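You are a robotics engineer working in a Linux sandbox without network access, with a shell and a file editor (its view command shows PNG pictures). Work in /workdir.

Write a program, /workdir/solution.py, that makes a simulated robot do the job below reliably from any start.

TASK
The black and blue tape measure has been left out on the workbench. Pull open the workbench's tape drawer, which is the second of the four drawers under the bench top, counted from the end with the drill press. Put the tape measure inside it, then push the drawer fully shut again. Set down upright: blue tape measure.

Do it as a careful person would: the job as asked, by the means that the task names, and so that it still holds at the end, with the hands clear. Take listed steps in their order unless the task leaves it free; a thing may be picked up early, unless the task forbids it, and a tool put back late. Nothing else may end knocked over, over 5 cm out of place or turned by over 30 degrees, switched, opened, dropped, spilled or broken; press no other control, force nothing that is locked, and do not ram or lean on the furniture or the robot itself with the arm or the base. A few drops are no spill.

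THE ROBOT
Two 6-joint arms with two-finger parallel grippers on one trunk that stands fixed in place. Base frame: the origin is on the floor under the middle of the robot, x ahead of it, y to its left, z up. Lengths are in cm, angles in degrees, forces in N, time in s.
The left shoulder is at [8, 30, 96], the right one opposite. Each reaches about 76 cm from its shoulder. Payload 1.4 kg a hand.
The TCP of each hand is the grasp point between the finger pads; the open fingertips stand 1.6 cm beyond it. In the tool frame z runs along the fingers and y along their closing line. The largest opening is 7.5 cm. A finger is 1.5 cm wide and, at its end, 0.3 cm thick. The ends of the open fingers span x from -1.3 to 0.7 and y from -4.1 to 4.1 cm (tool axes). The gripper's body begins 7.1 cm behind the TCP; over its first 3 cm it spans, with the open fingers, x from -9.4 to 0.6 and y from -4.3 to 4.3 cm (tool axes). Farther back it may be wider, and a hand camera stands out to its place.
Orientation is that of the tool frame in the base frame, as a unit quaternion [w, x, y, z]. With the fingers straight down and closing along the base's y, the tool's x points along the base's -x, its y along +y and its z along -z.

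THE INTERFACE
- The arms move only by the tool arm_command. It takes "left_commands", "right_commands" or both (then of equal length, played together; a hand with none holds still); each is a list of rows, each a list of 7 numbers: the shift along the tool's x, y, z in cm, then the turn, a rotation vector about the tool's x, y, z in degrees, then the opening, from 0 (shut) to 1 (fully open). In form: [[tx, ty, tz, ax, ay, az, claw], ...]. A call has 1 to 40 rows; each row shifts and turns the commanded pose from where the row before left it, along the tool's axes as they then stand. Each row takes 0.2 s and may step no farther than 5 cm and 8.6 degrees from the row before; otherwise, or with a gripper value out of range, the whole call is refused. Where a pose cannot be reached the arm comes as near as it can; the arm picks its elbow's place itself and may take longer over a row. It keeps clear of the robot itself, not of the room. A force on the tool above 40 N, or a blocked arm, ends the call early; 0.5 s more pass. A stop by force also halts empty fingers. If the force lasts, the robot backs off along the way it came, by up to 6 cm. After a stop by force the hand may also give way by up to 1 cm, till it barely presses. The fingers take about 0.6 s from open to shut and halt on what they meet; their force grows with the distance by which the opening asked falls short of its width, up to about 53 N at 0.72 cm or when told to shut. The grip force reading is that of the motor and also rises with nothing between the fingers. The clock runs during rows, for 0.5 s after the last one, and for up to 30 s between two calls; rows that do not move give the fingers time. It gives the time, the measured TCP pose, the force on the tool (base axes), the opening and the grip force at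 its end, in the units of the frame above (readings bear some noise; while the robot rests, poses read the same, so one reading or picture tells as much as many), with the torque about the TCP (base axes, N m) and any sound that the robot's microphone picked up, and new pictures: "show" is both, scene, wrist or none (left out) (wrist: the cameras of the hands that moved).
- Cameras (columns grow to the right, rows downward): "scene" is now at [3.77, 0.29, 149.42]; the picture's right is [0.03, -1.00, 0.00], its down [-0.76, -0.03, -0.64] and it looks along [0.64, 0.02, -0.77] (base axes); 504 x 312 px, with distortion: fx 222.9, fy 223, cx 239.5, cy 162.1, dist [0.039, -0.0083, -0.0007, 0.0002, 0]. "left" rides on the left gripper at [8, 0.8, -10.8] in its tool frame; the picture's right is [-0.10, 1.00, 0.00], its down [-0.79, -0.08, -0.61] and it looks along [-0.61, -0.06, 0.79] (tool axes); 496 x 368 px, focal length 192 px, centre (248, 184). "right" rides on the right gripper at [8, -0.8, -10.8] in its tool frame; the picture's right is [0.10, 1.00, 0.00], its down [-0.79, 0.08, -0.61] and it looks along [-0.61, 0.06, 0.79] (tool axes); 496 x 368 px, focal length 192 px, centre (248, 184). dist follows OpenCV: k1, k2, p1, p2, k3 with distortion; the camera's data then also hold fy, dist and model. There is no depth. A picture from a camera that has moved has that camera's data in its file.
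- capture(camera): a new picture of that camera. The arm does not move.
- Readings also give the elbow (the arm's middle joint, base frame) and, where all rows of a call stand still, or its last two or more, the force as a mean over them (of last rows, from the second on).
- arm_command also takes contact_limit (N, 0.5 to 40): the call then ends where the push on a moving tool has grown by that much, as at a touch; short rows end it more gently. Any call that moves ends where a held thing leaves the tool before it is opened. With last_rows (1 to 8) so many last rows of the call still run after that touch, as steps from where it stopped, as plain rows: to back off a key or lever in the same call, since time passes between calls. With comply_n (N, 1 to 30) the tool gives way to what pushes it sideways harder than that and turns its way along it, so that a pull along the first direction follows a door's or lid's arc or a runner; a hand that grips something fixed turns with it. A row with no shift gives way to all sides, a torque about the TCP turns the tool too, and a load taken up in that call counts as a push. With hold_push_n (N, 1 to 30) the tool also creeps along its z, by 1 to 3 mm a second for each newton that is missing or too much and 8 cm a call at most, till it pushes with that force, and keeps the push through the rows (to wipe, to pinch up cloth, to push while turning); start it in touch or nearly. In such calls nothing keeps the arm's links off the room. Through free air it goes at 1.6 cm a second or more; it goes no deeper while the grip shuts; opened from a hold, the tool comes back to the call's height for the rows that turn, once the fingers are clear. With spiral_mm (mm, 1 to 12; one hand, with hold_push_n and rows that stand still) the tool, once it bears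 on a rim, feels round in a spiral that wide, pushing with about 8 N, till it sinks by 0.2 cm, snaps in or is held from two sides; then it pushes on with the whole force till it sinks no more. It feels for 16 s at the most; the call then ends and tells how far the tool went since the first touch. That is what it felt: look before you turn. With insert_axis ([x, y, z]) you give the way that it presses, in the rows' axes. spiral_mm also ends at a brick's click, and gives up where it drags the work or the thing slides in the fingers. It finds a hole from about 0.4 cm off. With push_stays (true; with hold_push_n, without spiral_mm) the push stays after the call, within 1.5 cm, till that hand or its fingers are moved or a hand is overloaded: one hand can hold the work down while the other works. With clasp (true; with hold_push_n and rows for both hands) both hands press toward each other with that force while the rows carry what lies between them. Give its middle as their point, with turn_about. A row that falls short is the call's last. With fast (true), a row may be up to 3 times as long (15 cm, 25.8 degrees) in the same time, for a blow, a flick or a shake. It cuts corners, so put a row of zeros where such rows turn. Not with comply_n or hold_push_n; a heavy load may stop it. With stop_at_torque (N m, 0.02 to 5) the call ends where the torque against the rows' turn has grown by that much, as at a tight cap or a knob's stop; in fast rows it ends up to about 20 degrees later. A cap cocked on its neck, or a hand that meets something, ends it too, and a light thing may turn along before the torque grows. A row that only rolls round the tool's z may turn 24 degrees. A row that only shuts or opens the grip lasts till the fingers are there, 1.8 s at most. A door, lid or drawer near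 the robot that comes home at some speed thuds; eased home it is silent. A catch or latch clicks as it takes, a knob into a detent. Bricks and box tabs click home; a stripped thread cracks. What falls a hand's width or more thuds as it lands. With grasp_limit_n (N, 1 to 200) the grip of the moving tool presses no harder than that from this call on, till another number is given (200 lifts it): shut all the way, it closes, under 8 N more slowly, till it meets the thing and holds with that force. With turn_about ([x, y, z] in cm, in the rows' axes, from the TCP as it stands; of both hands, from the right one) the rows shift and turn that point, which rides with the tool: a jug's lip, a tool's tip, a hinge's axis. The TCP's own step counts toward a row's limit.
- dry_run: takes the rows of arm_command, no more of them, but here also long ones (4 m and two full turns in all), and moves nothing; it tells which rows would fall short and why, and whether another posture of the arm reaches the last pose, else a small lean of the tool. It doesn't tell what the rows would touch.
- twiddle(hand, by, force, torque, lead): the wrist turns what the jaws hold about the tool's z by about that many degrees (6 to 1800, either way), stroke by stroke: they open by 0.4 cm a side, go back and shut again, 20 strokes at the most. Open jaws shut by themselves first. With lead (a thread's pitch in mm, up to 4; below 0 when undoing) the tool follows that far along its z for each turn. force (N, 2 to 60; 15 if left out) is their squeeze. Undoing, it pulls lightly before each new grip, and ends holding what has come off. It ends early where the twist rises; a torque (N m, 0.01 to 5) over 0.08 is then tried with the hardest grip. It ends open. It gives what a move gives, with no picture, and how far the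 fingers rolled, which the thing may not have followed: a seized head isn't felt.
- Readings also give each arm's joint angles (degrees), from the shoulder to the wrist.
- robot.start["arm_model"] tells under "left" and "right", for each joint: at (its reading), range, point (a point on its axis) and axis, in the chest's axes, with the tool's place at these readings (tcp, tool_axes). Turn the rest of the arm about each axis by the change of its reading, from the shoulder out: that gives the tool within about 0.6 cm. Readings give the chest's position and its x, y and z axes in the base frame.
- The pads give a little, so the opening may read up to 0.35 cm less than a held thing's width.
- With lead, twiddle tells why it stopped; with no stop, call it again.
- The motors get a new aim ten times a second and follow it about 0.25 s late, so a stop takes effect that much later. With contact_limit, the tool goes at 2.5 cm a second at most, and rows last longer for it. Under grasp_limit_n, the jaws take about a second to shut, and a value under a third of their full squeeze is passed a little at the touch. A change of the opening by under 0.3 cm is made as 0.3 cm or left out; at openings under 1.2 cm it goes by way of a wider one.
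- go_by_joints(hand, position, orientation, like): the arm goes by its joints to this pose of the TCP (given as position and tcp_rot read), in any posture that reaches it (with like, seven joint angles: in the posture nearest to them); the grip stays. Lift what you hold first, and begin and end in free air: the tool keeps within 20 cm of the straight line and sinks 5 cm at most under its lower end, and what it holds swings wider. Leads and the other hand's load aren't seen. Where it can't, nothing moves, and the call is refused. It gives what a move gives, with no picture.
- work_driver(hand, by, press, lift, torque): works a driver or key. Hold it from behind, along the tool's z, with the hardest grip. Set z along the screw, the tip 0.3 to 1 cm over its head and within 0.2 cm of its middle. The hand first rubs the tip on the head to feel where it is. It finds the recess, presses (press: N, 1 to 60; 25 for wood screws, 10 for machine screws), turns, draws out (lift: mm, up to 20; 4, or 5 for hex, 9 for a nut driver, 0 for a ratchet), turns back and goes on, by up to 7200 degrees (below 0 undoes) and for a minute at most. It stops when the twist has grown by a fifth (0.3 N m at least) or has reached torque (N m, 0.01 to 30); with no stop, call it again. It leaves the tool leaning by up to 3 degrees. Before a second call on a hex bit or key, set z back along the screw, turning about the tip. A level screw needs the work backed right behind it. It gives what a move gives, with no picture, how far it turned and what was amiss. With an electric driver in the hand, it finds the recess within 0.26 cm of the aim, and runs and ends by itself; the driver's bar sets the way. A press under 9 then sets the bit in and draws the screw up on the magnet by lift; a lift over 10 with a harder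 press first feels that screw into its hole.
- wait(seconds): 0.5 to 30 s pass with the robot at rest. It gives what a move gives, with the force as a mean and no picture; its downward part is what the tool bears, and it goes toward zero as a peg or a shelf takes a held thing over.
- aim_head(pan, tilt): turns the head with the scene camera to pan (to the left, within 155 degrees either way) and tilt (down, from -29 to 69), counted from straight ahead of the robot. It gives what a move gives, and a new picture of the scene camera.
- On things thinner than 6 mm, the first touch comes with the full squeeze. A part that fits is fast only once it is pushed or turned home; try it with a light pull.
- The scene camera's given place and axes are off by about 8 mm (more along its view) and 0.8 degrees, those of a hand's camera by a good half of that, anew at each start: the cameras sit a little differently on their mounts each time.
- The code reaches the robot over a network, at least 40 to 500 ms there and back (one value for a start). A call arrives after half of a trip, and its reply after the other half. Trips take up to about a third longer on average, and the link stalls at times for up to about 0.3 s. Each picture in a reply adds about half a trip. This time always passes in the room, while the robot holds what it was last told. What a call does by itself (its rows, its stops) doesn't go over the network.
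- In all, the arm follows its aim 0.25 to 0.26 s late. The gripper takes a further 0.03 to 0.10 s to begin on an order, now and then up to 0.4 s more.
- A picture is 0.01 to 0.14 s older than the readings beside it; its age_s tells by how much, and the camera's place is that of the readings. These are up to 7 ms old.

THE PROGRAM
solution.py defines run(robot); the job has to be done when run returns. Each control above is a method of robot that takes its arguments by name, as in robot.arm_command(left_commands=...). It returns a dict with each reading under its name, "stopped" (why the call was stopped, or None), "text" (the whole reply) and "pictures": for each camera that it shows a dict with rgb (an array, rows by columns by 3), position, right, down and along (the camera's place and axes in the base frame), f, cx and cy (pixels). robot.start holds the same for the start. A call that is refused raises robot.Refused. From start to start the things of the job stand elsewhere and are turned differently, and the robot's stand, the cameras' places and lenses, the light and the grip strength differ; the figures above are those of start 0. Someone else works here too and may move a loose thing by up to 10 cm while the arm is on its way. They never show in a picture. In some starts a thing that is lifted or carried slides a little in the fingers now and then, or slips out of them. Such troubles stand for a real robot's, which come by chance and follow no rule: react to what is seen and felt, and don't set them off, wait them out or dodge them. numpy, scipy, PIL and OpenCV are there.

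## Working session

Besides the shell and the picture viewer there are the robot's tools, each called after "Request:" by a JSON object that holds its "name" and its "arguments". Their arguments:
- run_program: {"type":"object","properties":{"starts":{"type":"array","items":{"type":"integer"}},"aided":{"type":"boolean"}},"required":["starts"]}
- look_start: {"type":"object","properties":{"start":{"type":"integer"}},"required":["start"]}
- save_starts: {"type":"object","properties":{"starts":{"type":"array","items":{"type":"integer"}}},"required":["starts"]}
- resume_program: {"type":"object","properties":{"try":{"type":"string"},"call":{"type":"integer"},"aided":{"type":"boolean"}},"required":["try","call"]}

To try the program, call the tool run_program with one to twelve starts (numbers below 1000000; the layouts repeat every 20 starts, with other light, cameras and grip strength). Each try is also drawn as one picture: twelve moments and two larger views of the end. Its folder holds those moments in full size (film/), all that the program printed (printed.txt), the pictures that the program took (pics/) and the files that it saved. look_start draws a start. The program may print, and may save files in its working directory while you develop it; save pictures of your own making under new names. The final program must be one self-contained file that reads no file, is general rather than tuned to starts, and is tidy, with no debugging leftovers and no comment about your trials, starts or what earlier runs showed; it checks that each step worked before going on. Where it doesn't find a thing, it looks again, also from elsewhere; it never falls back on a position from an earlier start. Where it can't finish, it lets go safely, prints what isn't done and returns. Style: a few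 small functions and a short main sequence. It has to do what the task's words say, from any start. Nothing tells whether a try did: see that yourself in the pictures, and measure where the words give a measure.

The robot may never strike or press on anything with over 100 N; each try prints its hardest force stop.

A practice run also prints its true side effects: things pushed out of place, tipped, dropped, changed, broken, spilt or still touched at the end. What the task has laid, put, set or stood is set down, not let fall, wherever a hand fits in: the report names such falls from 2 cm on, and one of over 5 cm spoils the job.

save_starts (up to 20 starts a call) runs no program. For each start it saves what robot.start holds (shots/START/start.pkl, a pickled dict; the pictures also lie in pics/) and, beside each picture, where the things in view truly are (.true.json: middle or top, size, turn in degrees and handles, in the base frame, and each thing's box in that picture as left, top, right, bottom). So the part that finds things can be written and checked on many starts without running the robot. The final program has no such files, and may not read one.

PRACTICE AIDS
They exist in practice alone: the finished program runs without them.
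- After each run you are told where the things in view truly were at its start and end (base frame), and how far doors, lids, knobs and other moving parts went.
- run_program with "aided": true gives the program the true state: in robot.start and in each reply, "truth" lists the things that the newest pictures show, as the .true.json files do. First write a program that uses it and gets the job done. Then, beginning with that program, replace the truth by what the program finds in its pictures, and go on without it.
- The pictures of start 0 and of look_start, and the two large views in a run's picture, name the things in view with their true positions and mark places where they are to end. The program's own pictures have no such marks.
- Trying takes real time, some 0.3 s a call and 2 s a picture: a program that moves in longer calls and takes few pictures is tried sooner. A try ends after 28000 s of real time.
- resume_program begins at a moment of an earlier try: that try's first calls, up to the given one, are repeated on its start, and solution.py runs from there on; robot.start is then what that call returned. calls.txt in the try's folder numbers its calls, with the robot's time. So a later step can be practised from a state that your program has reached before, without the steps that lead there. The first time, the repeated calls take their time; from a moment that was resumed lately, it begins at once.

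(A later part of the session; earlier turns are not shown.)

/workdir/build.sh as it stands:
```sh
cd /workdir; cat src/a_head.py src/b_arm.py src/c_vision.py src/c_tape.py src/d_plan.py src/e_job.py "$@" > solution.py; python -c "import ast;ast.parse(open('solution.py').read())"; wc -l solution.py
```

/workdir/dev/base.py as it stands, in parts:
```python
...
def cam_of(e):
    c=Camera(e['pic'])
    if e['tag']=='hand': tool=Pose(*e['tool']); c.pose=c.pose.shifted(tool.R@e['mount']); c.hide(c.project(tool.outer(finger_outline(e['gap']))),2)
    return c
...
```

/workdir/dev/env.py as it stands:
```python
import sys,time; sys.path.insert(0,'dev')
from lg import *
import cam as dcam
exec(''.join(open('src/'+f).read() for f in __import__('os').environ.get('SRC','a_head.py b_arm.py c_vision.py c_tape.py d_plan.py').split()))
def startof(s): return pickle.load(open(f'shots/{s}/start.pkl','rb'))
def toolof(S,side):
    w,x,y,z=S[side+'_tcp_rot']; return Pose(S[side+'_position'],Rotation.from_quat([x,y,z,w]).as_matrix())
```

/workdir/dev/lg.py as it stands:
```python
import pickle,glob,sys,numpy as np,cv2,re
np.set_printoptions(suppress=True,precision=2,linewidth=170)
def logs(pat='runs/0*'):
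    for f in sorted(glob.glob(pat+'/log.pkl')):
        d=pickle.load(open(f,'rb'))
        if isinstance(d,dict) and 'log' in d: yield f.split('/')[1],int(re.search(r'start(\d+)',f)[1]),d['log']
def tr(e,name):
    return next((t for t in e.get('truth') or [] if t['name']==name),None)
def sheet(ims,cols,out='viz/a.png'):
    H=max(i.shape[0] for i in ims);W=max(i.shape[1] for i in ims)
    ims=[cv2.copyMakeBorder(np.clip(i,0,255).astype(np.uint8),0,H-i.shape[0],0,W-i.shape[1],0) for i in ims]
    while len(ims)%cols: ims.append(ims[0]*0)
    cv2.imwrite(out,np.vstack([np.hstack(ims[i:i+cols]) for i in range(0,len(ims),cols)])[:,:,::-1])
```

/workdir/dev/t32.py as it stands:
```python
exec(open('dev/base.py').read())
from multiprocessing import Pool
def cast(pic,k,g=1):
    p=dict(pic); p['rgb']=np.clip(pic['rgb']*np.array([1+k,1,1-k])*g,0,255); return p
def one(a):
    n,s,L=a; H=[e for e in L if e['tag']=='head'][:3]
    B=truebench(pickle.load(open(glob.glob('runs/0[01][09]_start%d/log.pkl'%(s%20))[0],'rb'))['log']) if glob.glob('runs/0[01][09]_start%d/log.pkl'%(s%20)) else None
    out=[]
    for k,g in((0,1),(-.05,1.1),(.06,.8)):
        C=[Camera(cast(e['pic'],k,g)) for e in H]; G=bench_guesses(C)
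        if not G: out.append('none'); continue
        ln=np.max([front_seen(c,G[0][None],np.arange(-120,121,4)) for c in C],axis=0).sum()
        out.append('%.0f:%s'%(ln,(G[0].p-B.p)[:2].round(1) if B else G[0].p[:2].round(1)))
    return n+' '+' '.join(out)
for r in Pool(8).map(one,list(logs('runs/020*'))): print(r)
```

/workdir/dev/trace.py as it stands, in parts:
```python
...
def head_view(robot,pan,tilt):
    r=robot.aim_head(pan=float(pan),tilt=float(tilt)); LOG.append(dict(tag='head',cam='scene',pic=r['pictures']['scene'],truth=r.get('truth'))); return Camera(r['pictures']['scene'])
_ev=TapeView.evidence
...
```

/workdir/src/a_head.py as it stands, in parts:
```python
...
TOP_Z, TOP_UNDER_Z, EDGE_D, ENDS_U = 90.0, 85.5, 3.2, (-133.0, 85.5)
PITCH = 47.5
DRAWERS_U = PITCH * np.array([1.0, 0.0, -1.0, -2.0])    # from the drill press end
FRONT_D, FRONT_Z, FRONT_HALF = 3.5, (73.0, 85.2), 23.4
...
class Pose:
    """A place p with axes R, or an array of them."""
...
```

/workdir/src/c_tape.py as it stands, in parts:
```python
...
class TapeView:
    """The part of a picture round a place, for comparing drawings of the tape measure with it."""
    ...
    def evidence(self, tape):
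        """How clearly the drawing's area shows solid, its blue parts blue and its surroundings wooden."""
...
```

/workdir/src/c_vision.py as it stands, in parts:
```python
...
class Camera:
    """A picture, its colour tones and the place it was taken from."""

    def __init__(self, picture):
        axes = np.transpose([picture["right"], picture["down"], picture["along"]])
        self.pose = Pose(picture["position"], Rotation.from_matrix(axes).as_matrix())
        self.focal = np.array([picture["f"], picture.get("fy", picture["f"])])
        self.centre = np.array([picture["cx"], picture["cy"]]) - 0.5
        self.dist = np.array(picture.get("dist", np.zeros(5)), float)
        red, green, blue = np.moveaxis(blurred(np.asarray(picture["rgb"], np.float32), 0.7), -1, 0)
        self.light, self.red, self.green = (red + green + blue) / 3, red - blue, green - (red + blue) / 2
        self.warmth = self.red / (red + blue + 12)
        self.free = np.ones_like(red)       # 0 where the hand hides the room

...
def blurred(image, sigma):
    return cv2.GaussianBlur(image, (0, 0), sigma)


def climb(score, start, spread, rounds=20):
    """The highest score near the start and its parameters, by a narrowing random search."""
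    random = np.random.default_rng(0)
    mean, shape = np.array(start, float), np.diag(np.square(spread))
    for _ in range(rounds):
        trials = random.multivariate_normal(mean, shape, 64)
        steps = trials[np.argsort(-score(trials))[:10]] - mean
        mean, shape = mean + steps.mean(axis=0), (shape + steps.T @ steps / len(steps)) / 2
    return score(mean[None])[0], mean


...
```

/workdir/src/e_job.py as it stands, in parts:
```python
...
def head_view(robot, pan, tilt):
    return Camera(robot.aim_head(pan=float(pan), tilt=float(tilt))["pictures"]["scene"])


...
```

```bash
cd /workdir && cp src_v2/c_vision.py src/c_vision.py && cat > dev/t33.py <<'EOF'
exec(open('dev/base.py').read())
import os
def wood(p):
    rgb=np.asarray(p['rgb'],float).reshape(-1,3)+6; w=rgb[:,0]>1.8*rgb[:,2]; m=np.median(rgb[w]/rgb[w].mean(1,keepdims=True),axis=0); return [*m,w.mean()]
W=np.array([wood(startof(s)['pictures']['scene']) for s in map(int,os.listdir('shots'))]); print(np.percentile(W,[0,5,50,95,100],axis=0))
def cast(e,k,g=1,gg=1):
    e=dict(e); e['pic']=dict(e['pic']); e['pic']['rgb']=np.clip(e['pic']['rgb']*np.array([1+k,gg,1-k])*g,0,255); return e
for n,s,L in list(logs('runs/020*'))+list(logs('runs/01[89]*')):
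    E=[e for e in L if e.get('est') is not None and e['tag']=='hand']
    for e in E[:1]+E[3:][-1:]:
        T=Pose(*e['est']); print(n,np.round(wood(e['pic']),2),np.round([TapeView(cam_of(cast(e,*a)),T.p).evidence(T) for a in((0,1),(-.08,1),(.08,1),(0,1.3),(0,.7),(0,1,1.06),(0,1,.94))],2))
EOF
python dev/t33.py
```

```text
[[1.43 0.92 0.51 0.23]
 [1.47 0.92 0.53 0.29]
 [1.51 0.94 0.55 0.4 ]
 [1.54 0.95 0.58 0.49]
 [1.56 0.96 0.61 0.53]]
020_start21 [1.45 0.95 0.61 0.63] [1.95 1.86 1.81 1.9  1.85 1.94 1.96]
020_start22 [1.43 0.96 0.61 0.67] [1.82 1.63 1.72 1.84 1.62 1.8  1.84]
020_start23 [1.54 0.92 0.54 0.71] [1.88 1.99 1.71 1.82 1.86 1.88 1.89]
020_start24 [1.46 0.96 0.58 0.67] [1.77 1.85 1.64 1.71 1.77 1.73 1.78]
020_start25 [1.48 0.95 0.58 0.7 ] [1.92 1.8  1.84 1.92 1.73 1.91 1.92]
020_start27 [1.56 0.92 0.52 0.77] [1.75 1.89 1.48 1.68 1.77 1.75 1.75]
020_start28 [1.5  0.94 0.55 0.74] [2.05 2.03 1.92 2.01 2.02 2.05 2.06]
020_start30 [1.51 0.94 0.55 0.66] [2.01 2.06 1.82 1.95 2.01 2.   2.01]
020_start31 [1.49 0.96 0.55 0.68] [1.97 1.97 1.81 1.84 1.96 1.96 1.97]
020_start33 [1.52 0.96 0.53 0.57] [1.87 1.97 1.64 1.77 1.93 1.86 1.87]
020_start34 [1.49 0.95 0.56 0.61] [1.91 1.97 1.67 1.71 1.92 1.9  1.92]
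018_start0 [1.5  0.95 0.55 0.74] [1.8  1.9  1.62 1.69 1.82 1.8  1.81]
018_start0 [1.51 0.95 0.54 0.78] [1.94 2.05 1.68 1.74 2.   1.93 1.94]
018_start18 [1.5  0.95 0.54 0.74] [1.87 1.9  1.66 1.84 1.79 1.87 1.88]
018_start18 [1.48 0.95 0.56 0.69] [1.62 1.43 1.56 1.58 1.47 1.6  1.63]
018_start7 [1.52 0.94 0.54 0.74] [1.82 1.92 1.6  1.76 1.8  1.81 1.82]
019_start11 [1.5  0.94 0.55 0.67] [1.99 1.99 1.85 1.76 2.   1.99 2.  ]
019_start16 [1.47 0.94 0.59 0.61] [1.74 1.43 1.73 1.79 1.46 1.72 1.75]
019_start2 [1.51 0.95 0.55 0.67] [1.51 1.59 1.38 1.5  1.43 1.51 1.52]
019_start7 [1.52 0.94 0.54 0.74] [1.84 1.95 1.61 1.77 1.84 1.84 1.84]
019_start7 [1.52 0.95 0.53 0.59] [1.48 1.44 1.39 1.48 1.35 1.48 1.49]
```

```bash
cd /workdir && python - <<'EOF'
def sub(path, old, new):
    s=open(path).read(); assert s.count(old)==1,(path,old,s.count(old)); open(path,'w').write(s.replace(old,new))
V='src/c_vision.py'
sub(V,"def __init__(self, picture):","def __init__(self, picture, gains=1.0):")
sub(V,'blurred(np.asarray(picture["rgb"], np.float32), 0.7)','blurred(np.float32(picture["rgb"] * np.float32(gains)), 0.7)')
sub(V,'''def climb(score''','''def white_balance(picture):
    """Gains for red, green and blue that give the wood in this picture its usual tone."""
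    rgb = np.reshape(picture["rgb"], (-1, 3)) + 6.0
    wood = rgb[rgb[:, 0] > 1.8 * rgb[:, 2]]
    return WOOD / np.median(wood / wood.mean(axis=1, keepdims=True), axis=0) if len(wood) > 0.1 * len(rgb) else 1.0


def climb(score''')
sub('src/a_head.py','''PITCH = 47.5
''','''WOOD, PITCH = np.array([1.51, 0.94, 0.55]), 47.5
''')
sub('src/e_job.py','''    return Camera(robot.aim_head(pan=float(pan), tilt=float(tilt))["pictures"]["scene"])
''','''    picture = robot.aim_head(pan=float(pan), tilt=float(tilt))["pictures"]["scene"]
    return Camera(picture, white_balance(robot.start["pictures"]["scene"]))
''')
sub('dev/trace.py',"return Camera(r['pictures']['scene'])","return Camera(r['pictures']['scene'],white_balance(robot.start['pictures']['scene']))")
sub('dev/t32.py',"C=[Camera(cast(e['pic'],k,g)) for e in H]","W=white_balance(cast(H[1]['pic'],k,g)); C=[Camera(cast(e['pic'],k,g),W) for e in H]")
sub('dev/t32.py',"Pool(8)","Pool(2)")
EOF
python dev/t32.py
```

```text
020_start21 32:[ 59.6 -10.8] 32:[ 59.6 -10.8] 32:[ 59.6 -10.8]
020_start22 33:[ 0.5 -0.3] 32:[ 0.5 -0.3] 34:[ 0.5 -0.3]
020_start23 34:[-0.1  0.2] 32:[-0.1  0.2] 36:[-0.1  0.2]
020_start24 32:[-0.7 -0.4] 31:[-0.7 -0.4] 31:[-0.7 -0.4]
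020_start25 29:[0.9 0.4] 29:[0.9 0.4] 29:[0.9 0.4]
020_start26 29:[-0.1  0.2] 28:[-0.1  0.2] 30:[-0.1  0.2]
020_start27 33:[-0.2  1.3] 32:[-0.2  1.3] 33:[-0.2  1.3]
020_start28 31:[-0.5  0.8] 30:[-0.5  0.8] 32:[-0.5  0.8]
020_start30 31:[55.6 -6.9] 30:[55.6 -6.9] 32:[55.6 -6.9]
020_start31 35:[2. 0.] 34:[2. 0.] 35:[2. 0.]
020_start33 29:[-0.9  0.4] 29:[-0.9  0.4] 29:[-0.9  0.4]
020_start34 34:[-0.3 -0.3] 33:[-0.3 -0.3] 34:[-0.3 -0.3]
```

```bash
cd /workdir && cat dev/calls.py; for s in 27 24 34; do echo == $s; python dev/calls.py runs/020_start$s 'set_down|carry'; done
```

```text
import sys; sys.path.insert(0,'dev')
from lg import *
from scipy.spatial.transform import Rotation
C=pickle.load(open(sys.argv[1]+'/log.pkl','rb'))['calls']; pat=sys.argv[2]
for i,c in enumerate(C):
    by=[b for b in c['by'] if b not in('send','g','follow','<lambda>')]
    if re.search(pat,' '.join(by)):
        s=c['side']; w,x,y,z=c[s+'_tcp_rot']; R=Rotation.from_quat([x,y,z,w]).as_matrix(); rows=np.array(c['rows'])
        print(i,by[-1],s[0],'cmd',(R@rows[:,:3].sum(0)).round(1),'p',np.array(c[s+'_position']).round(1),'z',R[:,2],'F',np.array(c.get(s+'_mean force',c[s+'_contact_force'])).round(),c[s+'_opening'],'STOP' if c['stopped'] else '',np.array(c[s+'_joint angles']).round() if len(sys.argv)>3 else '')
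== 27
30 carry r cmd [0.  0.2 3.2] p [ 55.3 -22.8  97.7] z [ 0.38 -0.07 -0.92] F [-7. -1. -0.] 3.16  
31 carry r cmd [-8.5 14.5 -7.7] p [ 42.3 -11.5  89.9] z [ 0.29 -0.28 -0.92] F [-0. -0. -0.] 3.16  
32 carry r cmd [ 0.  -0.2 -5.4] p [ 42.4 -11.6  84.4] z [ 0.29 -0.29 -0.91] F [ 2.  1. -0.] 3.16  
33 nudge r cmd [ 0.   0.  -0.8] p [ 42.4 -11.6  83.8] z [ 0.3  -0.28 -0.91] F [ 0.  1. -0.] 3.16  
34 nudge r cmd [-0.  -0.  -0.8] p [ 42.3 -11.6  82.9] z [ 0.29 -0.29 -0.91] F [-0.  0.  0.] 3.16  
35 nudge r cmd [ 0.   0.  -0.8] p [ 42.4 -11.6  82.7] z [ 0.3  -0.28 -0.91] F [-1.  0.  3.] 3.16  
36 nudge r cmd [-0.  -0.  -0.8] p [ 42.4 -11.6  82.6] z [ 0.3  -0.28 -0.91] F [0. 1. 6.] 3.16  
37 nudge r cmd [ 0.  -0.  -0.8] p [ 42.4 -11.6  82.6] z [ 0.3  -0.28 -0.91] F [ 0.  2. 10.] 3.16  
38 nudge r cmd [ 0.  -0.   1.2] p [ 42.4 -11.6  82.7] z [ 0.3  -0.28 -0.91] F [1. 1. 4.] 3.16  
39 grip r cmd [0. 0. 0.] p [ 42.7 -11.5  82.5] z [ 0.3  -0.28 -0.91] F [-0. -0.  2.] 5.98  
== 24
29 carry r cmd [-0.4 -0.3  2.8] p [62.9 -8.2 95.9] z [ 0.56  0.45 -0.69] F [-14.  -4.  -7.] 3.18  
30 carry r cmd [-11.1   4.   -5.6] p [51.3 -5.3 90.1] z [ 0.64  0.36 -0.68] F [-1. -2.  0.] 3.18  
31 carry r cmd [ 0.1  0.2 -5.6] p [51.7 -5.  84.4] z [ 0.65  0.37 -0.66] F [2. 2. 1.] 3.18  
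32 nudge r cmd [ 0.  -0.  -0.8] p [51.7 -5.  83.8] z [ 0.65  0.37 -0.66] F [0. 0. 0.] 3.18  
33 nudge r cmd [-0.  -0.  -0.8] p [51.8 -5.  82.9] z [ 0.65  0.37 -0.66] F [-1. -0.  0.] 3.18  
34 nudge r cmd [ 0.   0.  -0.8] p [52.2 -4.8 82.9] z [ 0.66  0.38 -0.65] F [-1. -0.  2.] 3.18  
35 nudge r cmd [ 0.   0.  -0.8] p [52.5 -4.6 82.9] z [ 0.67  0.39 -0.63] F [-1. -1.  3.] 3.18  
36 nudge r cmd [-0.   0.   0.9] p [52.5 -4.6 83. ] z [ 0.67  0.39 -0.63] F [-2. -0. -0.] 3.18  
37 grip r cmd [0. 0. 0.] p [52.5 -4.6 83. ] z [ 0.67  0.39 -0.63] F [-2. -1.  0.] 5.99  
== 34
31 carry r cmd [0.3 0.1 2.6] p [ 57.3 -14.8  95.4] z [ 0.52  0.03 -0.86] F [4. 3. 0.] 3.19  
32 carry r cmd [-11.1   9.1  -7.4] p [ 43.1 -11.5  88.1] z [ 0.37 -0.36 -0.86] F [ 1. -0. -0.] 3.19  
33 carry r cmd [ 0.1 -0.1 -5.6] p [ 43.2 -11.5  82.6] z [ 0.38 -0.37 -0.85] F [-0.  0. -1.] 3.19  
34 nudge r cmd [-0.  -0.  -0.8] p [ 43.2 -11.6  81.7] z [ 0.37 -0.37 -0.85] F [-2. -1. -1.] 3.19  
35 nudge r cmd [ 0.   0.  -0.8] p [ 43.4 -11.5  81.1] z [ 0.38 -0.37 -0.85] F [1. 1. 0.] 3.19  
36 nudge r cmd [ 0.  -0.  -0.8] p [ 43.6 -11.5  81. ] z [ 0.39 -0.37 -0.84] F [-0.  0.  3.] 3.19  
37 nudge r cmd [-0.  -0.  -0.8] p [ 43.6 -11.5  81. ] z [ 0.39 -0.37 -0.84] F [-1.  0.  8.] 3.19  
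38 nudge r cmd [ 0.  -0.   1.1] p [ 43.7 -11.5  81. ] z [ 0.39 -0.37 -0.84] F [1. 1. 2.] 3.16  
39 grip r cmd [0. 0. 0.] p [ 43.6 -11.4  81. ] z [ 0.39 -0.37 -0.84] F [-0. -0.  0.] 5.98  
```

```bash
cd /workdir && sh build.sh dev/trace.py
```

```text
1257 solution.py
```

Request:
{"name": "run_program", "arguments": {"starts": [26,29,32,35,36,37,38,39,40,41,44,49]}}

```text
start 26: the program ran to its end; ended at 154 s after 79 calls; force stops 0; side effects: none; picture: runs/023_start26/film.png
truly, at the start (base frame, cm): tape drawer middle [75.4, -19.9, 77.7], slid to 0.0 (shut 0.0, open 33.0); tape measure middle [51.0, -20.2, 93.3], turned -54.0 degrees; pine block middle [44.9, -33.6, 91.9], turned -135.0 degrees; pine block middle [49.9, -38.5, 91.9], turned -135.0 degrees; pine block middle [54.8, -43.5, 91.9], turned -135.0 degrees; rag drawer middle [41.8, -53.5, 77.7], slid to 0.0 (shut 0.0, open 33.0); chuck guard middle [39.6, -58.0, 117.5], turned to 100.0 degrees (shut 0.0, open 100.0)
truly, at the end (base frame, cm): tape drawer middle [75.4, -19.9, 77.7], slid to 0.01 (shut 0.0, open 33.0); chuck guard middle [39.6, -58.0, 117.5], turned to 100.0 degrees (shut 0.0, open 100.0); pine block middle [44.9, -33.6, 91.9], turned -135.0 degrees; pine block middle [49.9, -38.5, 91.9], turned -135.0 degrees; pine block middle [54.8, -43.5, 91.9], turned -135.0 degrees; drill chuck middle [42.8, -69.7, 116.1], turned to 0.0 degrees (shut 0.0, open 360.0); drill quill middle [42.8, -69.7, 120.9], slid to -0.0 (shut 0.0, open 5.5); rag drawer middle [41.8, -53.5, 77.7], slid to 0.0 (shut 0.0, open 33.0)
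truly, parts that move: tape drawer slides from 0 (shut) to 330 (open) mm: 0 at the start, 0 to 289.6 on the way, 0.1 at the end; rag drawer slides from 0 (shut) to 330 (open) mm: 0 at the start, 0 to 0 on the way, 0 at the end; chuck guard turns from 0 (shut) to 100 (open) degrees: 100 at the start, 100 to 100 on the way, 100 at the end; drill chuck turns from 0 (shut) to 360 (open) degrees: 0 at the start, 0 to 0 on the way, 0 at the end; drill quill slides from 0 (shut) to 55 (open) mm: -0 at the start, -0 to -0 on the way, -0 at the end; drill switch turns from 0 (shut) to 50 (open) degrees: -0 at the start, -0 to -0 on the way, -0 at the end; drill speed dial turns from 0 (shut) to 120 (open) degrees: -0 at the start, -0 to -0 on the way, -0 at the end; ultrasonic bath timer knob turns from 0 (shut) to 270 (open) degrees: 0 at the start, 0 to 0 on the way, 0 at the end
S [50.9,-20.1,93.3] +z y-53 b[17.4,5.5,93.3]
P right 16.7 tilt24 goal [45.3,-6.9,78.7] +z y-45 b[12.,-7.7,78.7]
F 1.91 [52.9,-19.7,94.5] +z y-53
T 1.99 [-0.7,0.5,0.2]
T 1.99 [-0.2,0.,-0.5]
grip 3.17
down [45.7,-6.8,79.9]
S [45.5,-8.9,78.8] +z y-43 b[13.3,-6.2,78.7]
Done: the tape measure stands in the shut drawer.

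start 29: the program ran to its end; ended at 159 s after 76 calls; force stops 0; side effects: none; picture: runs/023_start29/film.png
truly, at the start (base frame, cm): tape drawer middle [71.9, -23.5, 77.7], slid to 0.0 (shut 0.0, open 33.0); tape measure middle [56.3, -21.2, 93.3], turned -52.0 degrees; pine block middle [41.4, -37.1, 91.9], turned -135.0 degrees; pine block middle [46.3, -42.1, 91.9], turned -135.0 degrees; pine block middle [51.3, -47.0, 91.9], turned -135.0 degrees; rag drawer middle [38.3, -57.0, 77.7], slid to 0.0 (shut 0.0, open 33.0)
truly, at the end (base frame, cm): tape drawer middle [71.9, -23.5, 77.7], slid to -0.0 (shut 0.0, open 33.0); chuck guard middle [36.1, -61.5, 117.5], turned to 100.0 degrees (shut 0.0, open 100.0); pine block middle [41.4, -37.1, 91.9], turned -135.0 degrees; pine block middle [46.3, -42.1, 91.9], turned -135.0 degrees; pine block middle [51.3, -47.0, 91.9], turned -135.0 degrees; drill chuck middle [39.2, -73.2, 116.1], turned to 0.0 degrees (shut 0.0, open 360.0); drill quill middle [39.2, -73.2, 120.9], slid to -0.0 (shut 0.0, open 5.5); rag drawer middle [38.3, -57.0, 77.7], slid to 0.0 (shut 0.0, open 33.0)
truly, parts that move: tape drawer slides from 0 (shut) to 330 (open) mm: 0 at the start, 0 to 287.3 on the way, -0 at the end; rag drawer slides from 0 (shut) to 330 (open) mm: 0 at the start, 0 to 0 on the way, 0 at the end; chuck guard turns from 0 (shut) to 100 (open) degrees: 100 at the start, 100 to 100 on the way, 100 at the end; drill chuck turns from 0 (shut) to 360 (open) degrees: 0 at the start, 0 to 0 on the way, 0 at the end; drill quill slides from 0 (shut) to 55 (open) mm: -0 at the start, -0 to -0 on the way, -0 at the end; drill switch turns from 0 (shut) to 50 (open) degrees: -0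 at the start, -0 to -0 on the way, -0 at the end; ultrasonic bath timer knob turns from 0 (shut) to 270 (open) degrees: 0 at the start, 0 to 0 on the way, 0 at the end; ultrasonic bath power button slides from 0 (shut) to 2 (open) mm: -0 at the start, -0 to -0 on the way, -0 at the end
S [55.2,-21.9,93.3] +z y-54 b[9.5,9.9,93.3]
P right 16.2 tilt24 goal [41.,-10.8,78.8] +z y-46 b[12.,-7.9,78.8]
F 2.05 [57.5,-21.2,94.] +z y-52
T 2.05 [-0.6,0.3,0.2]
T 1.95 [-0.1,-0.3,-0.2]
grip 3.19
down [41.3,-10.9,79.9]
S [40.5,-12.2,78.8] +z y-44 b[13.4,-7.2,78.8]
Done: the tape measure stands in the shut drawer.

start 32: the program ran to its end; ended at 139 s after 76 calls; force stops 0; side effects: none; picture: runs/023_start32/film.png
truly, at the start (base frame, cm): tape drawer middle [75.4, -19.9, 77.7], slid to 0.0 (shut 0.0, open 33.0); tape measure middle [52.7, -28.2, 93.3], turned 142.0 degrees; pine block middle [44.9, -33.6, 91.9], turned -135.0 degrees; pine block middle [49.9, -38.5, 91.9], turned -135.0 degrees; pine block middle [54.8, -43.5, 91.9], turned -135.0 degrees; rag drawer middle [41.8, -53.5, 77.7], slid to 0.0 (shut 0.0, open 33.0)
truly, at the end (base frame, cm): tape drawer middle [75.4, -19.9, 77.7], slid to 0.02 (shut 0.0, open 33.0); chuck guard middle [39.6, -58.0, 117.5], turned to 100.0 degrees (shut 0.0, open 100.0); pine block middle [44.9, -33.6, 91.9], turned -135.0 degrees; pine block middle [49.9, -38.5, 91.9], turned -135.0 degrees; drill chuck middle [42.8, -69.7, 116.1], turned to 0.0 degrees (shut 0.0, open 360.0); pine block middle [54.8, -43.5, 91.9], turned -135.0 degrees; rag drawer middle [41.8, -53.5, 77.7], slid to 0.0 (shut 0.0, open 33.0)
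truly, parts that move: tape drawer slides from 0 (shut) to 330 (open) mm: 0 at the start, 0 to 285 on the way, 0.2 at the end; rag drawer slides from 0 (shut) to 330 (open) mm: 0 at the start, 0 to 0 on the way, 0 at the end; chuck guard turns from 0 (shut) to 100 (open) degrees: 100 at the start, 100 to 100 on the way, 100 at the end; drill chuck turns from 0 (shut) to 360 (open) degrees: 0 at the start, 0 to 0 on the way, 0 at the end; drill switch turns from 0 (shut) to 50 (open) degrees: -0 at the start, -0 to -0 on the way, -0 at the end; drill speed dial turns from 0 (shut) to 120 (open) degrees: 0 at the start, 0 to 0 on the way, 0 at the end; drill feed handle turns from 0 (shut) to 100 (open) degrees: -0 at the start, -0 to -0 on the way, -0 at the end; ultrasonic bath timer knob turns from 0 (shut) to 270 (open) degrees: 0 at the start, 0 to 0 on the way, 0 at the end
S [52.1,-28.4,93.3] +z y141 b[22.2,12.1,93.3]
P right 11.9 tilt24 goal [44.9,-7.,78.8] +z y136 b[12.,-8.,78.8]
F 1.99 [53.1,-28.7,92.7] +z y145
T 2.02 [-0.6,0.4,0.7]
T 1.95 [0.,0.2,0.]
grip 3.20
down [45.5,-6.8,80.9]
S [44.3,-6.8,78.8] +z y137 b[12.2,-8.6,78.8]
Done: the tape measure stands in the shut drawer.

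start 35: the program ran to its end; ended at 144 s after 77 calls; force stops 0; side effects: none; picture: runs/023_start35/film.png
truly, at the start (base frame, cm): tape drawer middle [75.4, -19.9, 77.7], slid to 0.0 (shut 0.0, open 33.0); tape measure middle [58.7, -19.1, 93.3], turned -45.0 degrees; pine block middle [44.9, -33.6, 91.9], turned -135.0 degrees; pine block middle [49.9, -38.5, 91.9], turned -135.0 degrees; pine block middle [54.8, -43.5, 91.9], turned -135.0 degrees; rag drawer middle [41.8, -53.5, 77.7], slid to 0.0 (shut 0.0, open 33.0)
truly, at the end (base frame, cm): tape drawer middle [75.4, -19.9, 77.7], slid to 0.02 (shut 0.0, open 33.0); chuck guard middle [39.6, -58.0, 117.5], turned to 100.0 degrees (shut 0.0, open 100.0); pine block middle [44.9, -33.6, 91.9], turned -135.0 degrees; pine block middle [49.9, -38.5, 91.9], turned -135.0 degrees; pine block middle [54.8, -43.5, 91.9], turned -135.0 degrees; drill quill middle [42.8, -69.7, 120.9], slid to -0.0 (shut 0.0, open 5.5); rag drawer middle [41.8, -53.5, 77.7], slid to 0.0 (shut 0.0, open 33.0)
truly, parts that move: tape drawer slides from 0 (shut) to 330 (open) mm: 0 at the start, 0 to 287.8 on the way, 0.2 at the end; rag drawer slides from 0 (shut) to 330 (open) mm: 0 at the start, 0 to 0 on the way, 0 at the end; chuck guard turns from 0 (shut) to 100 (open) degrees: 100 at the start, 100 to 100 on the way, 100 at the end; drill chuck turns from 0 (shut) to 360 (open) degrees: 0 at the start, 0 to 0 on the way, 0 at the end; drill switch turns from 0 (shut) to 50 (open) degrees: -0 at the start, -0 to -0 on the way, -0 at the end; drill quill slides from 0 (shut) to 55 (open) mm: -0 at the start, -0 to -0 on the way, -0 at the end; drill speed dial turns from 0 (shut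) to 120 (open) degrees: 0 at the start, 0 to 0 on the way, 0 at the end; drill feed handle turns from 0 (shut) to 100 (open) degrees: -0 at the start, -0 to -0 on the way, -0 at the end
S [58.4,-18.6,93.3] +z y-39 b[11.,10.1,93.3]
P right 15.4 tilt32 goal [46.5,-8.1,78.8] +z y-45 b[12.,-5.7,78.8]
F 1.97 [59.7,-18.7,94.3] +z y-43
T 2.00 [-0.6,0.3,0.1]
T 1.88 [-0.,-0.3,-0.3]
grip 3.19
down [46.9,-8.,79.5]
S [46.7,-8.7,78.8] +z y-37 b[12.3,-5.1,78.8]
Done: the tape measure stands in the shut drawer.

start 36: the program ran to its end; ended at 168 s after 78 calls; force stops 0; side effects: none; picture: runs/023_start36/film.png
truly, at the start (base frame, cm): tape drawer middle [71.9, -23.5, 77.7], slid to 0.0 (shut 0.0, open 33.0); tape measure middle [59.8, -19.9, 93.3], turned 50.0 degrees; pine block middle [41.4, -37.1, 91.9], turned -135.0 degrees; pine block middle [46.3, -42.1, 91.9], turned -135.0 degrees; pine block middle [51.3, -47.0, 91.9], turned -135.0 degrees; rag drawer middle [38.3, -57.0, 77.7], slid to 0.0 (shut 0.0, open 33.0)
truly, at the end (base frame, cm): tape drawer middle [71.9, -23.5, 77.7], slid to 0.0 (shut 0.0, open 33.0); chuck guard middle [36.1, -61.5, 117.5], turned to 100.0 degrees (shut 0.0, open 100.0); pine block middle [41.4, -37.1, 91.9], turned -135.0 degrees; pine block middle [46.3, -42.1, 91.9], turned -135.0 degrees; pine block middle [51.3, -47.0, 91.9], turned -135.0 degrees; rag drawer middle [38.3, -57.0, 77.7], slid to 0.0 (shut 0.0, open 33.0); drill speed dial middle [48.1, -72.8, 129.0], turned to -0.0 degrees (shut 0.0, open 120.0)
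truly, parts that move: tape drawer slides from 0 (shut) to 330 (open) mm: 0 at the start, 0 to 285.8 on the way, 0 at the end; rag drawer slides from 0 (shut) to 330 (open) mm: 0 at the start, 0 to 0 on the way, 0 at the end; chuck guard turns from 0 (shut) to 100 (open) degrees: 100 at the start, 100 to 100 on the way, 100 at the end; drill chuck turns from 0 (shut) to 360 (open) degrees: 0 at the start, 0 to 0 on the way, 0 at the end; drill quill slides from 0 (shut) to 55 (open) mm: -0 at the start, -0 to -0 on the way, -0 at the end; drill speed dial turns from 0 (shut) to 120 (open) degrees: -0 at the start, -0 to -0 on the way, -0 at the end; drill switch turns from 0 (shut) to 50 (open) degrees: -0 at the start, -0 to -0 on the way, -0 at the end; ultrasonic bath timer knob turns from 0 (shut) to 270 (open) degrees: 0 at the start, 0 to 0 on the way, 0 at the end
S [58.9,-20.6,93.3] +z y-118 b[6.2,11.,93.3]
P right 15.2 tilt36 goal [44.,-11.2,78.8] +z y150 b[10.,-6.2,78.8]
F 1.79 [60.,-19.6,93.7] +z y49
T 1.69 [-0.1,-0.4,0.1]
T 1.43 [0.,0.2,-0.2]
grip 3.19
down [44.6,-11.,79.6]
S [44.5,-12.2,78.8] +z y-34 b[10.4,-5.2,78.8]
Done: the tape measure stands in the shut drawer.

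start 37: the program ran to its end; ended at 142 s after 76 calls; force stops 0; side effects: none; picture: runs/023_start37/film.png
truly, at the start (base frame, cm): tape drawer middle [68.4, -27.0, 77.7], slid to 0.0 (shut 0.0, open 33.0); tape measure middle [49.8, -21.3, 93.3], turned -129.0 degrees; pine block middle [37.8, -40.7, 91.9], turned -135.0 degrees; pine block middle [42.8, -45.6, 91.9], turned -135.0 degrees; pine block middle [47.7, -50.6, 91.9], turned -135.0 degrees; rag drawer middle [34.8, -60.6, 77.7], slid to 0.0 (shut 0.0, open 33.0)
truly, at the end (base frame, cm): tape drawer middle [68.4, -27.0, 77.7], slid to -0.0 (shut 0.0, open 33.0); pine block middle [37.8, -40.7, 91.9], turned -135.0 degrees; chuck guard middle [32.6, -65.1, 117.5], turned to 100.0 degrees (shut 0.0, open 100.0); pine block middle [42.8, -45.6, 91.9], turned -135.0 degrees; pine block middle [47.7, -50.6, 91.9], turned -135.0 degrees; drill chuck middle [35.7, -76.7, 116.1], turned to 0.0 degrees (shut 0.0, open 360.0); rag drawer middle [34.8, -60.6, 77.7], slid to 0.0 (shut 0.0, open 33.0); drill quill middle [35.7, -76.7, 120.9], slid to -0.0 (shut 0.0, open 5.5)
truly, parts that move: tape drawer slides from 0 (shut) to 330 (open) mm: 0 at the start, 0 to 284.2 on the way, -0 at the end; rag drawer slides from 0 (shut) to 330 (open) mm: 0 at the start, 0 to 0 on the way, 0 at the end; chuck guard turns from 0 (shut) to 100 (open) degrees: 100 at the start, 100 to 100 on the way, 100 at the end; drill chuck turns from 0 (shut) to 360 (open) degrees: 0 at the start, 0 to 0 on the way, 0 at the end; drill quill slides from 0 (shut) to 55 (open) mm: -0 at the start, -0 to -0 on the way, -0 at the end; drill switch turns from 0 (shut) to 50 (open) degrees: -0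 at the start, -0 to -0 on the way, -0 at the end; drill speed dial turns from 0 (shut) to 120 (open) degrees: 0 at the start, 0 to 0 on the way, 0 at the end; ultrasonic bath timer knob turns from 0 (shut) to 270 (open) degrees: 0 at the start, 0 to 0 on the way, 0 at the end
S [49.5,-21.3,93.3] +z y-126 b[9.3,5.4,93.3]
P right 16.7 tilt12 goal [38.7,-14.4,78.8] +z y-119 b[12.,-7.1,78.8]
F 1.88 [49.5,-21.7,93.3] +z y-126
T 1.67 [-0.1,-0.3,0.4]
T 1.50 [-0.,0.,-0.1]
grip 3.17
down [39.4,-13.9,80.1]
S [39.4,-13.,78.8] +z y-116 b[10.4,-7.6,78.8]
Done: the tape measure stands in the shut drawer.

start 38: the program ran to its end; ended at 156 s after 77 calls; force stops 0; side effects: none; picture: runs/023_start38/film.png
truly, at the start (base frame, cm): tape drawer middle [71.9, -30.5, 77.7], slid to 0.0 (shut 0.0, open 33.0); tape measure middle [51.5, -31.8, 93.3], turned -48.0 degrees; pine block middle [41.4, -44.2, 91.9], turned -135.0 degrees; pine block middle [46.3, -49.1, 91.9], turned -135.0 degrees; pine block middle [51.3, -54.1, 91.9], turned -135.0 degrees; rag drawer middle [38.3, -64.1, 77.7], slid to 0.0 (shut 0.0, open 33.0)
truly, at the end (base frame, cm): tape drawer middle [71.9, -30.5, 77.7], slid to 0.0 (shut 0.0, open 33.0); pine block middle [41.4, -44.2, 91.9], turned -135.0 degrees; pine block middle [46.3, -49.1, 91.9], turned -135.0 degrees; chuck guard middle [36.1, -68.6, 117.5], turned to 100.0 degrees (shut 0.0, open 100.0); pine block middle [51.3, -54.1, 91.9], turned -135.0 degrees; rag drawer middle [38.3, -64.1, 77.7], slid to 0.0 (shut 0.0, open 33.0); drill chuck middle [39.2, -80.3, 116.1], turned to 0.0 degrees (shut 0.0, open 360.0); drill quill middle [39.2, -80.3, 120.9], slid to -0.0 (shut 0.0, open 5.5)
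truly, parts that move: tape drawer slides from 0 (shut) to 330 (open) mm: 0 at the start, 0 to 290.4 on the way, 0 at the end; rag drawer slides from 0 (shut) to 330 (open) mm: 0 at the start, 0 to 0 on the way, 0 at the end; chuck guard turns from 0 (shut) to 100 (open) degrees: 100 at the start, 100 to 100 on the way, 100 at the end; drill switch turns from 0 (shut) to 50 (open) degrees: -0 at the start, -0 to -0 on the way, -0 at the end; drill chuck turns from 0 (shut) to 360 (open) degrees: 0 at the start, 0 to 0 on the way, 0 at the end; drill quill slides from 0 (shut) to 55 (open) mm: -0 at the start, -0 to -0 on the way, -0 at the end; ultrasonic bath timer knob turns from 0 (shut) to 270 (open) degrees: 0 at the start, 0 to 0 on the way, 0 at the end; ultrasonic bath power button slides from 0 (shut) to 2 (open) mm: -0 at the start, -0 to -0 on the way, -0 at the end
S [50.5,-31.8,93.3] +z y-46 b[15.3,9.,93.3]
P right 16.1 tilt24 goal [41.5,-17.8,78.7] +z y-46 b[12.,-7.2,78.7]
F 1.98 [51.6,-31.5,94.6] +z y-46
T 2.06 [-0.3,0.1,0.4]
T 2.04 [-0.1,-0.,-0.3]
grip 3.17
down [42.,-17.9,81.]
S [41.9,-19.2,78.8] +z y-42 b[12.7,-6.,78.7]
Done: the tape measure stands in the shut drawer.

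start 39: the program ran to its end; ended at 578 s after 199 calls; force stops 0; side effects: tape measure tipped; picture: runs/023_start39/film.png
truly, at the start (base frame, cm): tape drawer middle [75.4, -19.9, 77.7], slid to 0.0 (shut 0.0, open 33.0); tape measure middle [50.2, -22.2, 93.3], turned -55.0 degrees; pine block middle [44.9, -33.6, 91.9], turned -135.0 degrees; pine block middle [49.9, -38.5, 91.9], turned -135.0 degrees; pine block middle [54.8, -43.5, 91.9], turned -135.0 degrees; rag drawer middle [41.8, -53.5, 77.7], slid to 0.0 (shut 0.0, open 33.0)
truly, at the end (base frame, cm): tape drawer middle [55.2, 0.3, 77.7], slid to 28.55 (shut 0.0, open 33.0); tape measure middle [58.7, -23.2, 91.6], turned -59.0 degrees; tape drawer compartment top [57.4, -1.9, 75.4], turned -135.0 degrees; chuck guard middle [39.6, -58.0, 117.5], turned to 100.0 degrees (shut 0.0, open 100.0); pine block middle [44.9, -33.6, 91.9], turned -135.0 degrees; pine block middle [49.9, -38.5, 91.9], turned -135.0 degrees; drill chuck middle [42.8, -69.7, 116.1], turned to 0.0 degrees (shut 0.0, open 360.0); pine block middle [54.8, -43.5, 91.9], turned -135.0 degrees; rag drawer middle [41.8, -53.5, 77.7], slid to 0.0 (shut 0.0, open 33.0)
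truly, parts that move: tape drawer slides from 0 (shut) to 330 (open) mm: 0 at the start, 0 to 285.6 on the way, 285.5 at the end; rag drawer slides from 0 (shut) to 330 (open) mm: 0 at the start, 0 to 0 on the way, 0 at the end; chuck guard turns from 0 (shut) to 100 (open) degrees: 100 at the start, 100 to 100 on the way, 100 at the end; drill chuck turns from 0 (shut) to 360 (open) degrees: 0 at the start, 0 to 0 on the way, 0 at the end; drill switch turns from 0 (shut) to 50 (open) degrees: -0 at the start, -0 to -0 on the way, -0 at the end; drill speed dial turns from 0 (shut) to 120 (open) degrees: -0 at the start, -0 to -0 on the way, -0 at the end; drill feed handle turns from 0 (shut) to 100 (open) degrees: -0 at the start, -0 to -0 on the way, -0 at the end; ultrasonic bath timer knob turns from 0 (shut) to 270 (open) degrees: 0 at the start, 0 to 0 on the way, 0 at the end
.8,-23.2,93.3] +z y31 b[18.,9.2,93.3]
F 2.05 [59.6,-22.5,90.9] -y y24
the pictures do not agree on the tape measure's pose; looking again
S [59.9,-22.5,91.6] -y y15 b[13.3,13.,91.6]
F 2.10 [59.7,-22.3,90.7] -y y23
P right 14.2 tilt56 goal [58.1,-23.1,93.3] +z y-149 b[15.,12.2,93.3]
F 2.15 [59.4,-23.6,91.3] +y y-58
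P right 12.9 tilt36 goal [53.8,-23.2,93.3] +z y31 b[18.,9.2,93.3]
F 2.03 [59.6,-22.4,90.9] -y y25
P right 14.8 tilt33 goal [58.1,-23.1,93.3] +z y-149 b[15.,12.2,93.3]
F 1.89 [58.8,-23.8,91.] +y y-59
P right 12.9 tilt36 goal [53.8,-23.2,93.3] +z y31 b[18.,9.2,93.3]
F 2.06 [59.5,-22.4,90.8] -y y26
the pictures do not agree on the tape measure's pose; looking again
S [59.9,-22.5,91.6] -y y14 b[13.3,13.,91.6]
F 2.04 [59.7,-22.2,90.7] -y y23
P right 14.2 tilt33 goal [58.1,-23.1,93.3] +z y-149 b[15.,12.2,93.3]
F 1.86 [58.8,-23.8,90.9] +y y-59
P right 12.9 tilt36 goal [53.8,-23.2,93.3] +z y31 b[18.,9.2,93.3]
F 2.03 [59.6,-22.4,90.8] -y y25
P right 15.0 tilt33 goal [58.1,-23.1,93.3] +z y-149 b[15.,12.2,93.3]
F 1.87 [58.9,-23.8,90.9] +y y-59
P right 12.9 tilt36 goal [53.8,-23.2,93.3] +z y31 b[18.,9.2,93.3]
F 2.05 [59.6,-22.4,90.8] -y y24
the pictures do not agree on the tape measure's pose; looking again
S [59.9,-22.4,91.6] -y y15 b[13.3,13.,91.6]
F 2.11 [59.6,-22.3,90.8] -y y22
P right 14.2 tilt56 goal [58.1,-23.1,93.3] +z y-149 b[15.,12.2,93.3]
F 2.16 [59.4,-23.6,91.4] +y y-58
P right 12.9 tilt36 goal [53.8,-23.2,93.3] +z y31 b[18.,9.2,93.3]
F 2.05 [59.6,-22.3,90.9] -y y25
P right 15.3 tilt33 goal [58.1,-23.1,93.3] +z y-149 b[15.,12.2,93.3]
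F 1.84 [59.,-23.8,90.9] +y y-59
P right 12.9 tilt36 goal [53.8,-23.2,93.3] +z y31 b[18.,9.2,93.3]
F 2.03 [59.7,-22.3,90.8] -y y25
the pictures do not agree on the tape measure's pose; looking again
S [59.9,-22.5,91.6] -y y15 b[13.3,13.,91.6]
F 2.06 [59.8,-22.2,90.7] -y y22
P right 14.2 tilt56 goal [58.1,-23.1,93.3] +z y-149 b[15.,12.2,93.3]
F 2.16 [59.3,-23.6,91.4] +y y-57
P right 12.9 tilt36 goal [53.8,-23.2,93.3] +z y31 b[18.,9.2,93.3]
F 2.02 [59.6,-22.3,90.8] -y y26
P right 15.3 tilt33 goal [58.1,-23.1,93.3] +z y-149 b[15.,12.2,93.3]
F 1.87 [58.9,-23.7,91.] +y y-59
P right 12.9 tilt36 goal [53.8,-23.2,93.3] +z y31 b[18.,9.2,93.3]
F 2.04 [59.6,-22.4,90.8] -y y25
the pictures do not agree on the tape measure's pose; looking again
S [59.9,-22.5,91.6] -y y14 b[13.3,13.,91.6]
Stopped, because the tape measure is still on the bench top.
Not done: put the tape measure in, shut the drawer, stand the tape measure upright.

start 40: the program ran to its end; ended at 144 s after 81 calls; force stops 0; side effects: none; picture: runs/023_start40/film.png
truly, at the start (base frame, cm): tape drawer middle [71.9, -23.5, 77.7], slid to 0.0 (shut 0.0, open 33.0); tape measure middle [51.4, -29.0, 93.3], turned -180.0 degrees; pine block middle [41.4, -37.1, 91.9], turned -135.0 degrees; pine block middle [46.3, -42.1, 91.9], turned -135.0 degrees; pine block middle [51.3, -47.0, 91.9], turned -135.0 degrees; rag drawer middle [38.3, -57.0, 77.7], slid to 0.0 (shut 0.0, open 33.0)
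truly, at the end (base frame, cm): tape drawer middle [71.9, -23.5, 77.7], slid to 0.0 (shut 0.0, open 33.0); chuck guard middle [36.1, -61.5, 117.5], turned to 100.0 degrees (shut 0.0, open 100.0); pine block middle [41.4, -37.1, 91.9], turned -135.0 degrees; pine block middle [46.3, -42.1, 91.9], turned -135.0 degrees; pine block middle [51.3, -47.0, 91.9], turned -135.0 degrees; drill chuck middle [39.2, -73.2, 116.1], turned to 0.0 degrees (shut 0.0, open 360.0); drill quill middle [39.2, -73.2, 120.9], slid to -0.0 (shut 0.0, open 5.5); rag drawer middle [38.3, -57.0, 77.7], slid to 0.0 (shut 0.0, open 33.0)
truly, parts that move: tape drawer slides from 0 (shut) to 330 (open) mm: 0 at the start, 0 to 286.5 on the way, 0 at the end; rag drawer slides from 0 (shut) to 330 (open) mm: 0 at the start, 0 to 0 on the way, 0 at the end; chuck guard turns from 0 (shut) to 100 (open) degrees: 100 at the start, 100 to 100 on the way, 100 at the end; drill chuck turns from 0 (shut) to 360 (open) degrees: 0 at the start, 0 to 0 on the way, 0 at the end; drill quill slides from 0 (shut) to 55 (open) mm: -0 at the start, -0 to -0 on the way, -0 at the end; drill switch turns from 0 (shut) to 50 (open) degrees: -0 at the start, -0 to -0 on the way, -0 at the end; drill speed dial turns from 0 (shut) to 120 (open) degrees: -0 at the start, -0 to -0 on the way, -0 at the end; ultrasonic bath timer knob turns from 0 (shut) to 270 (open) degrees: 0 at the start, 0 to 0 on the way, 0 at the end
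S [51.4,-28.5,93.3] +z y-176 b[18.5,11.7,93.3]
P right 16.6 tilt12 goal [42.,-10.3,78.8] +z y-104 b[12.,-7.8,78.8]
F 1.94 [51.7,-28.7,93.4] +z y-180
T 1.98 [-0.5,-0.2,0.4]
T 1.98 [-0.,-0.1,-0.1]
grip 3.18
down [42.4,-9.9,79.4]
S [42.2,-10.1,78.8] +z y-99 b[11.8,-7.7,78.8]
Done: the tape measure stands in the shut drawer.

start 41: the program ran to its end; ended at 142 s after 74 calls; force stops 0; side effects: none; picture: runs/023_start41/film.png
truly, at the start (base frame, cm): tape drawer middle [75.4, -27.0, 77.7], slid to 0.0 (shut 0.0, open 33.0); tape measure middle [55.5, -26.6, 93.3], turned -154.0 degrees; pine block middle [44.9, -40.7, 91.9], turned -135.0 degrees; pine block middle [49.9, -45.6, 91.9], turned -135.0 degrees; pine block middle [54.8, -50.6, 91.9], turned -135.0 degrees; rag drawer middle [41.8, -60.6, 77.7], slid to 0.0 (shut 0.0, open 33.0)
truly, at the end (base frame, cm): tape drawer middle [75.4, -27.0, 77.7], slid to -0.0 (shut 0.0, open 33.0); chuck guard middle [39.6, -65.1, 117.5], turned to 100.0 degrees (shut 0.0, open 100.0); pine block middle [44.9, -40.7, 91.9], turned -135.0 degrees; pine block middle [49.9, -45.6, 91.9], turned -135.0 degrees; pine block middle [54.8, -50.6, 91.9], turned -135.0 degrees; rag drawer middle [41.8, -60.6, 77.7], slid to 0.0 (shut 0.0, open 33.0)
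truly, parts that move: tape drawer slides from 0 (shut) to 330 (open) mm: 0 at the start, 0 to 286.5 on the way, -0 at the end; rag drawer slides from 0 (shut) to 330 (open) mm: 0 at the start, 0 to 0 on the way, 0 at the end; chuck guard turns from 0 (shut) to 100 (open) degrees: 100 at the start, 100 to 100 on the way, 100 at the end; drill chuck turns from 0 (shut) to 360 (open) degrees: 0 at the start, 0 to 0 on the way, 0 at the end; drill switch turns from 0 (shut) to 50 (open) degrees: -0 at the start, -0 to -0 on the way, -0 at the end; drill quill slides from 0 (shut) to 55 (open) mm: -0 at the start, -0 to -0 on the way, -0 at the end; ultrasonic bath timer knob turns from 0 (shut) to 270 (open) degrees: 0 at the start, 0 to 0 on the way, 0 at the end; ultrasonic bath power button slides from 0 (shut) to 2 (open) mm: -0 at the start, -0 to -0 on the way, -0 at the end
S [54.3,-26.9,93.3] +z y-154 b[14.,7.7,93.3]
P right 16.5 tilt24 goal [45.,-14.9,78.8] +z y135 b[12.,-7.3,78.8]
F 1.95 [54.1,-26.9,93.6] +z y-151
T 1.92 [0.1,-0.,-0.]
T 1.89 [0.3,-0.1,-0.2]
grip 3.18
right arm stopped: stopped in row 22 (right hand): the held thing left the tool; the commanded pose is now the measured one
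down [46.2,-14.6,89.7]
the tape measure slipped out of the fingers; looking again
S [45.6,-11.5,78.8] +z y144 b[9.2,-9.3,78.8]
F 1.68 [46.1,-12.,78.5] +z y146
Done: the tape measure stands in the shut drawer.

start 44: the program ran to its end; ended at 166 s after 89 calls; force stops 0; side effects: none; picture: runs/023_start44/film.png
truly, at the start (base frame, cm): tape drawer middle [77.4, 4.3, 77.7], slid to 0.0 (shut 0.0, open 33.0); tape measure middle [64.4, -7.9, 93.3], turned -138.0 degrees; pine block middle [65.5, -27.0, 91.9], turned -90.0 degrees; sanding block middle [63.1, 43.0, 91.5], turned -180.0 degrees; pine block middle [72.5, -27.0, 91.9], turned -90.0 degrees; pine block middle [79.5, -27.0, 91.9], turned -90.0 degrees; rag drawer middle [77.4, -43.2, 77.7], slid to 0.0 (shut 0.0, open 33.0); rechargeable battery middle [65.5, 62.0, 90.7], turned -180.0 degrees
truly, at the end (base frame, cm): tape drawer middle [77.4, 4.3, 77.7], slid to -0.0 (shut 0.0, open 33.0); sanding block middle [63.1, 43.0, 91.5], turned -180.0 degrees
truly, parts that move: tape drawer slides from 0 (shut) to 330 (open) mm: 0 at the start, 0 to 256.8 on the way, -0 at the end; rag drawer slides from 0 (shut) to 330 (open) mm: 0 at the start, 0 to 0 on the way, 0 at the end; ultrasonic bath timer knob turns from 0 (shut) to 270 (open) degrees: 0 at the start, 0 to 0 on the way, 0 at the end; ultrasonic bath power button slides from 0 (shut) to 2 (open) mm: -0 at the start, -0 to -0 on the way, -0 at the end
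S [63.6,-6.7,93.3] +z y-138 b[12.2,8.6,93.3]
P right 11.6 tilt48 goal [51.3,-4.6,78.8] +z y-150 b[10.,-3.8,78.8]
F 1.70 [65.4,-6.6,94.1] +z y-130
T 1.76 [-1.,-1.6,0.8]
T 1.75 [-0.3,0.2,0.]
grip 3.19
down [52.7,-3.7,81.2]
S [52.8,-3.1,78.8] +z y-153 b[8.5,-2.3,78.8]
Done: the tape measure stands in the shut drawer.

start 49: the program ran to its end; ended at 159 s after 81 calls; force stops 0; side effects: none; picture: runs/023_start49/film.png
truly, at the start (base frame, cm): tape drawer middle [71.9, -23.5, 77.7], slid to 0.0 (shut 0.0, open 33.0); tape measure middle [56.3, -21.2, 93.3], turned -52.0 degrees; pine block middle [41.4, -37.1, 91.9], turned -135.0 degrees; pine block middle [46.3, -42.1, 91.9], turned -135.0 degrees; pine block middle [51.3, -47.0, 91.9], turned -135.0 degrees; rag drawer middle [38.3, -57.0, 77.7], slid to 0.0 (shut 0.0, open 33.0)
truly, at the end (base frame, cm): tape drawer middle [71.9, -23.5, 77.7], slid to -0.0 (shut 0.0, open 33.0); chuck guard middle [36.1, -61.5, 117.5], turned to 100.0 degrees (shut 0.0, open 100.0); pine block middle [41.4, -37.1, 91.9], turned -135.0 degrees; pine block middle [46.3, -42.1, 91.9], turned -135.0 degrees; pine block middle [51.3, -47.0, 91.9], turned -135.0 degrees; drill chuck middle [39.2, -73.2, 116.1], turned to 0.0 degrees (shut 0.0, open 360.0); drill quill middle [39.2, -73.2, 120.9], slid to -0.0 (shut 0.0, open 5.5); rag drawer middle [38.3, -57.0, 77.7], slid to 0.0 (shut 0.0, open 33.0)
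truly, parts that move: tape drawer slides from 0 (shut) to 330 (open) mm: 0 at the start, 0 to 287 on the way, -0 at the end; rag drawer slides from 0 (shut) to 330 (open) mm: 0 at the start, 0 to 0 on the way, 0 at the end; chuck guard turns from 0 (shut) to 100 (open) degrees: 100 at the start, 100 to 100 on the way, 100 at the end; drill chuck turns from 0 (shut) to 360 (open) degrees: 0 at the start, 0 to 0 on the way, 0 at the end; drill quill slides from 0 (shut) to 55 (open) mm: -0 at the start, -0 to -0 on the way, -0 at the end; drill switch turns from 0 (shut) to 50 (open) degrees: -0 at the start, -0 to -0 on the way, -0 at the end; drill speed dial turns from 0 (shut) to 120 (open) degrees: 0 at the start, 0 to 0 on the way, 0 at the end; ultrasonic bath timer knob turns from 0 (shut) to 270 (open) degrees: 0 at the start, 0 to 0 on the way, 0 at the end
S [55.1,-21.6,93.3] +z y-52 b[9.6,9.7,93.3]
P right 16.3 tilt24 goal [41.2,-11.3,78.8] +z y-45 b[12.,-7.4,78.8]
F 2.01 [56.9,-20.9,94.6] +z y-52
T 2.02 [-0.4,0.5,0.1]
T 1.98 [-0.1,-0.2,-0.2]
grip 3.20
down [41.4,-11.3,79.9]
S [40.7,-13.2,78.8] +z y-45 b[13.7,-6.5,78.8]
Done: the tape measure stands in the shut drawer.
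```

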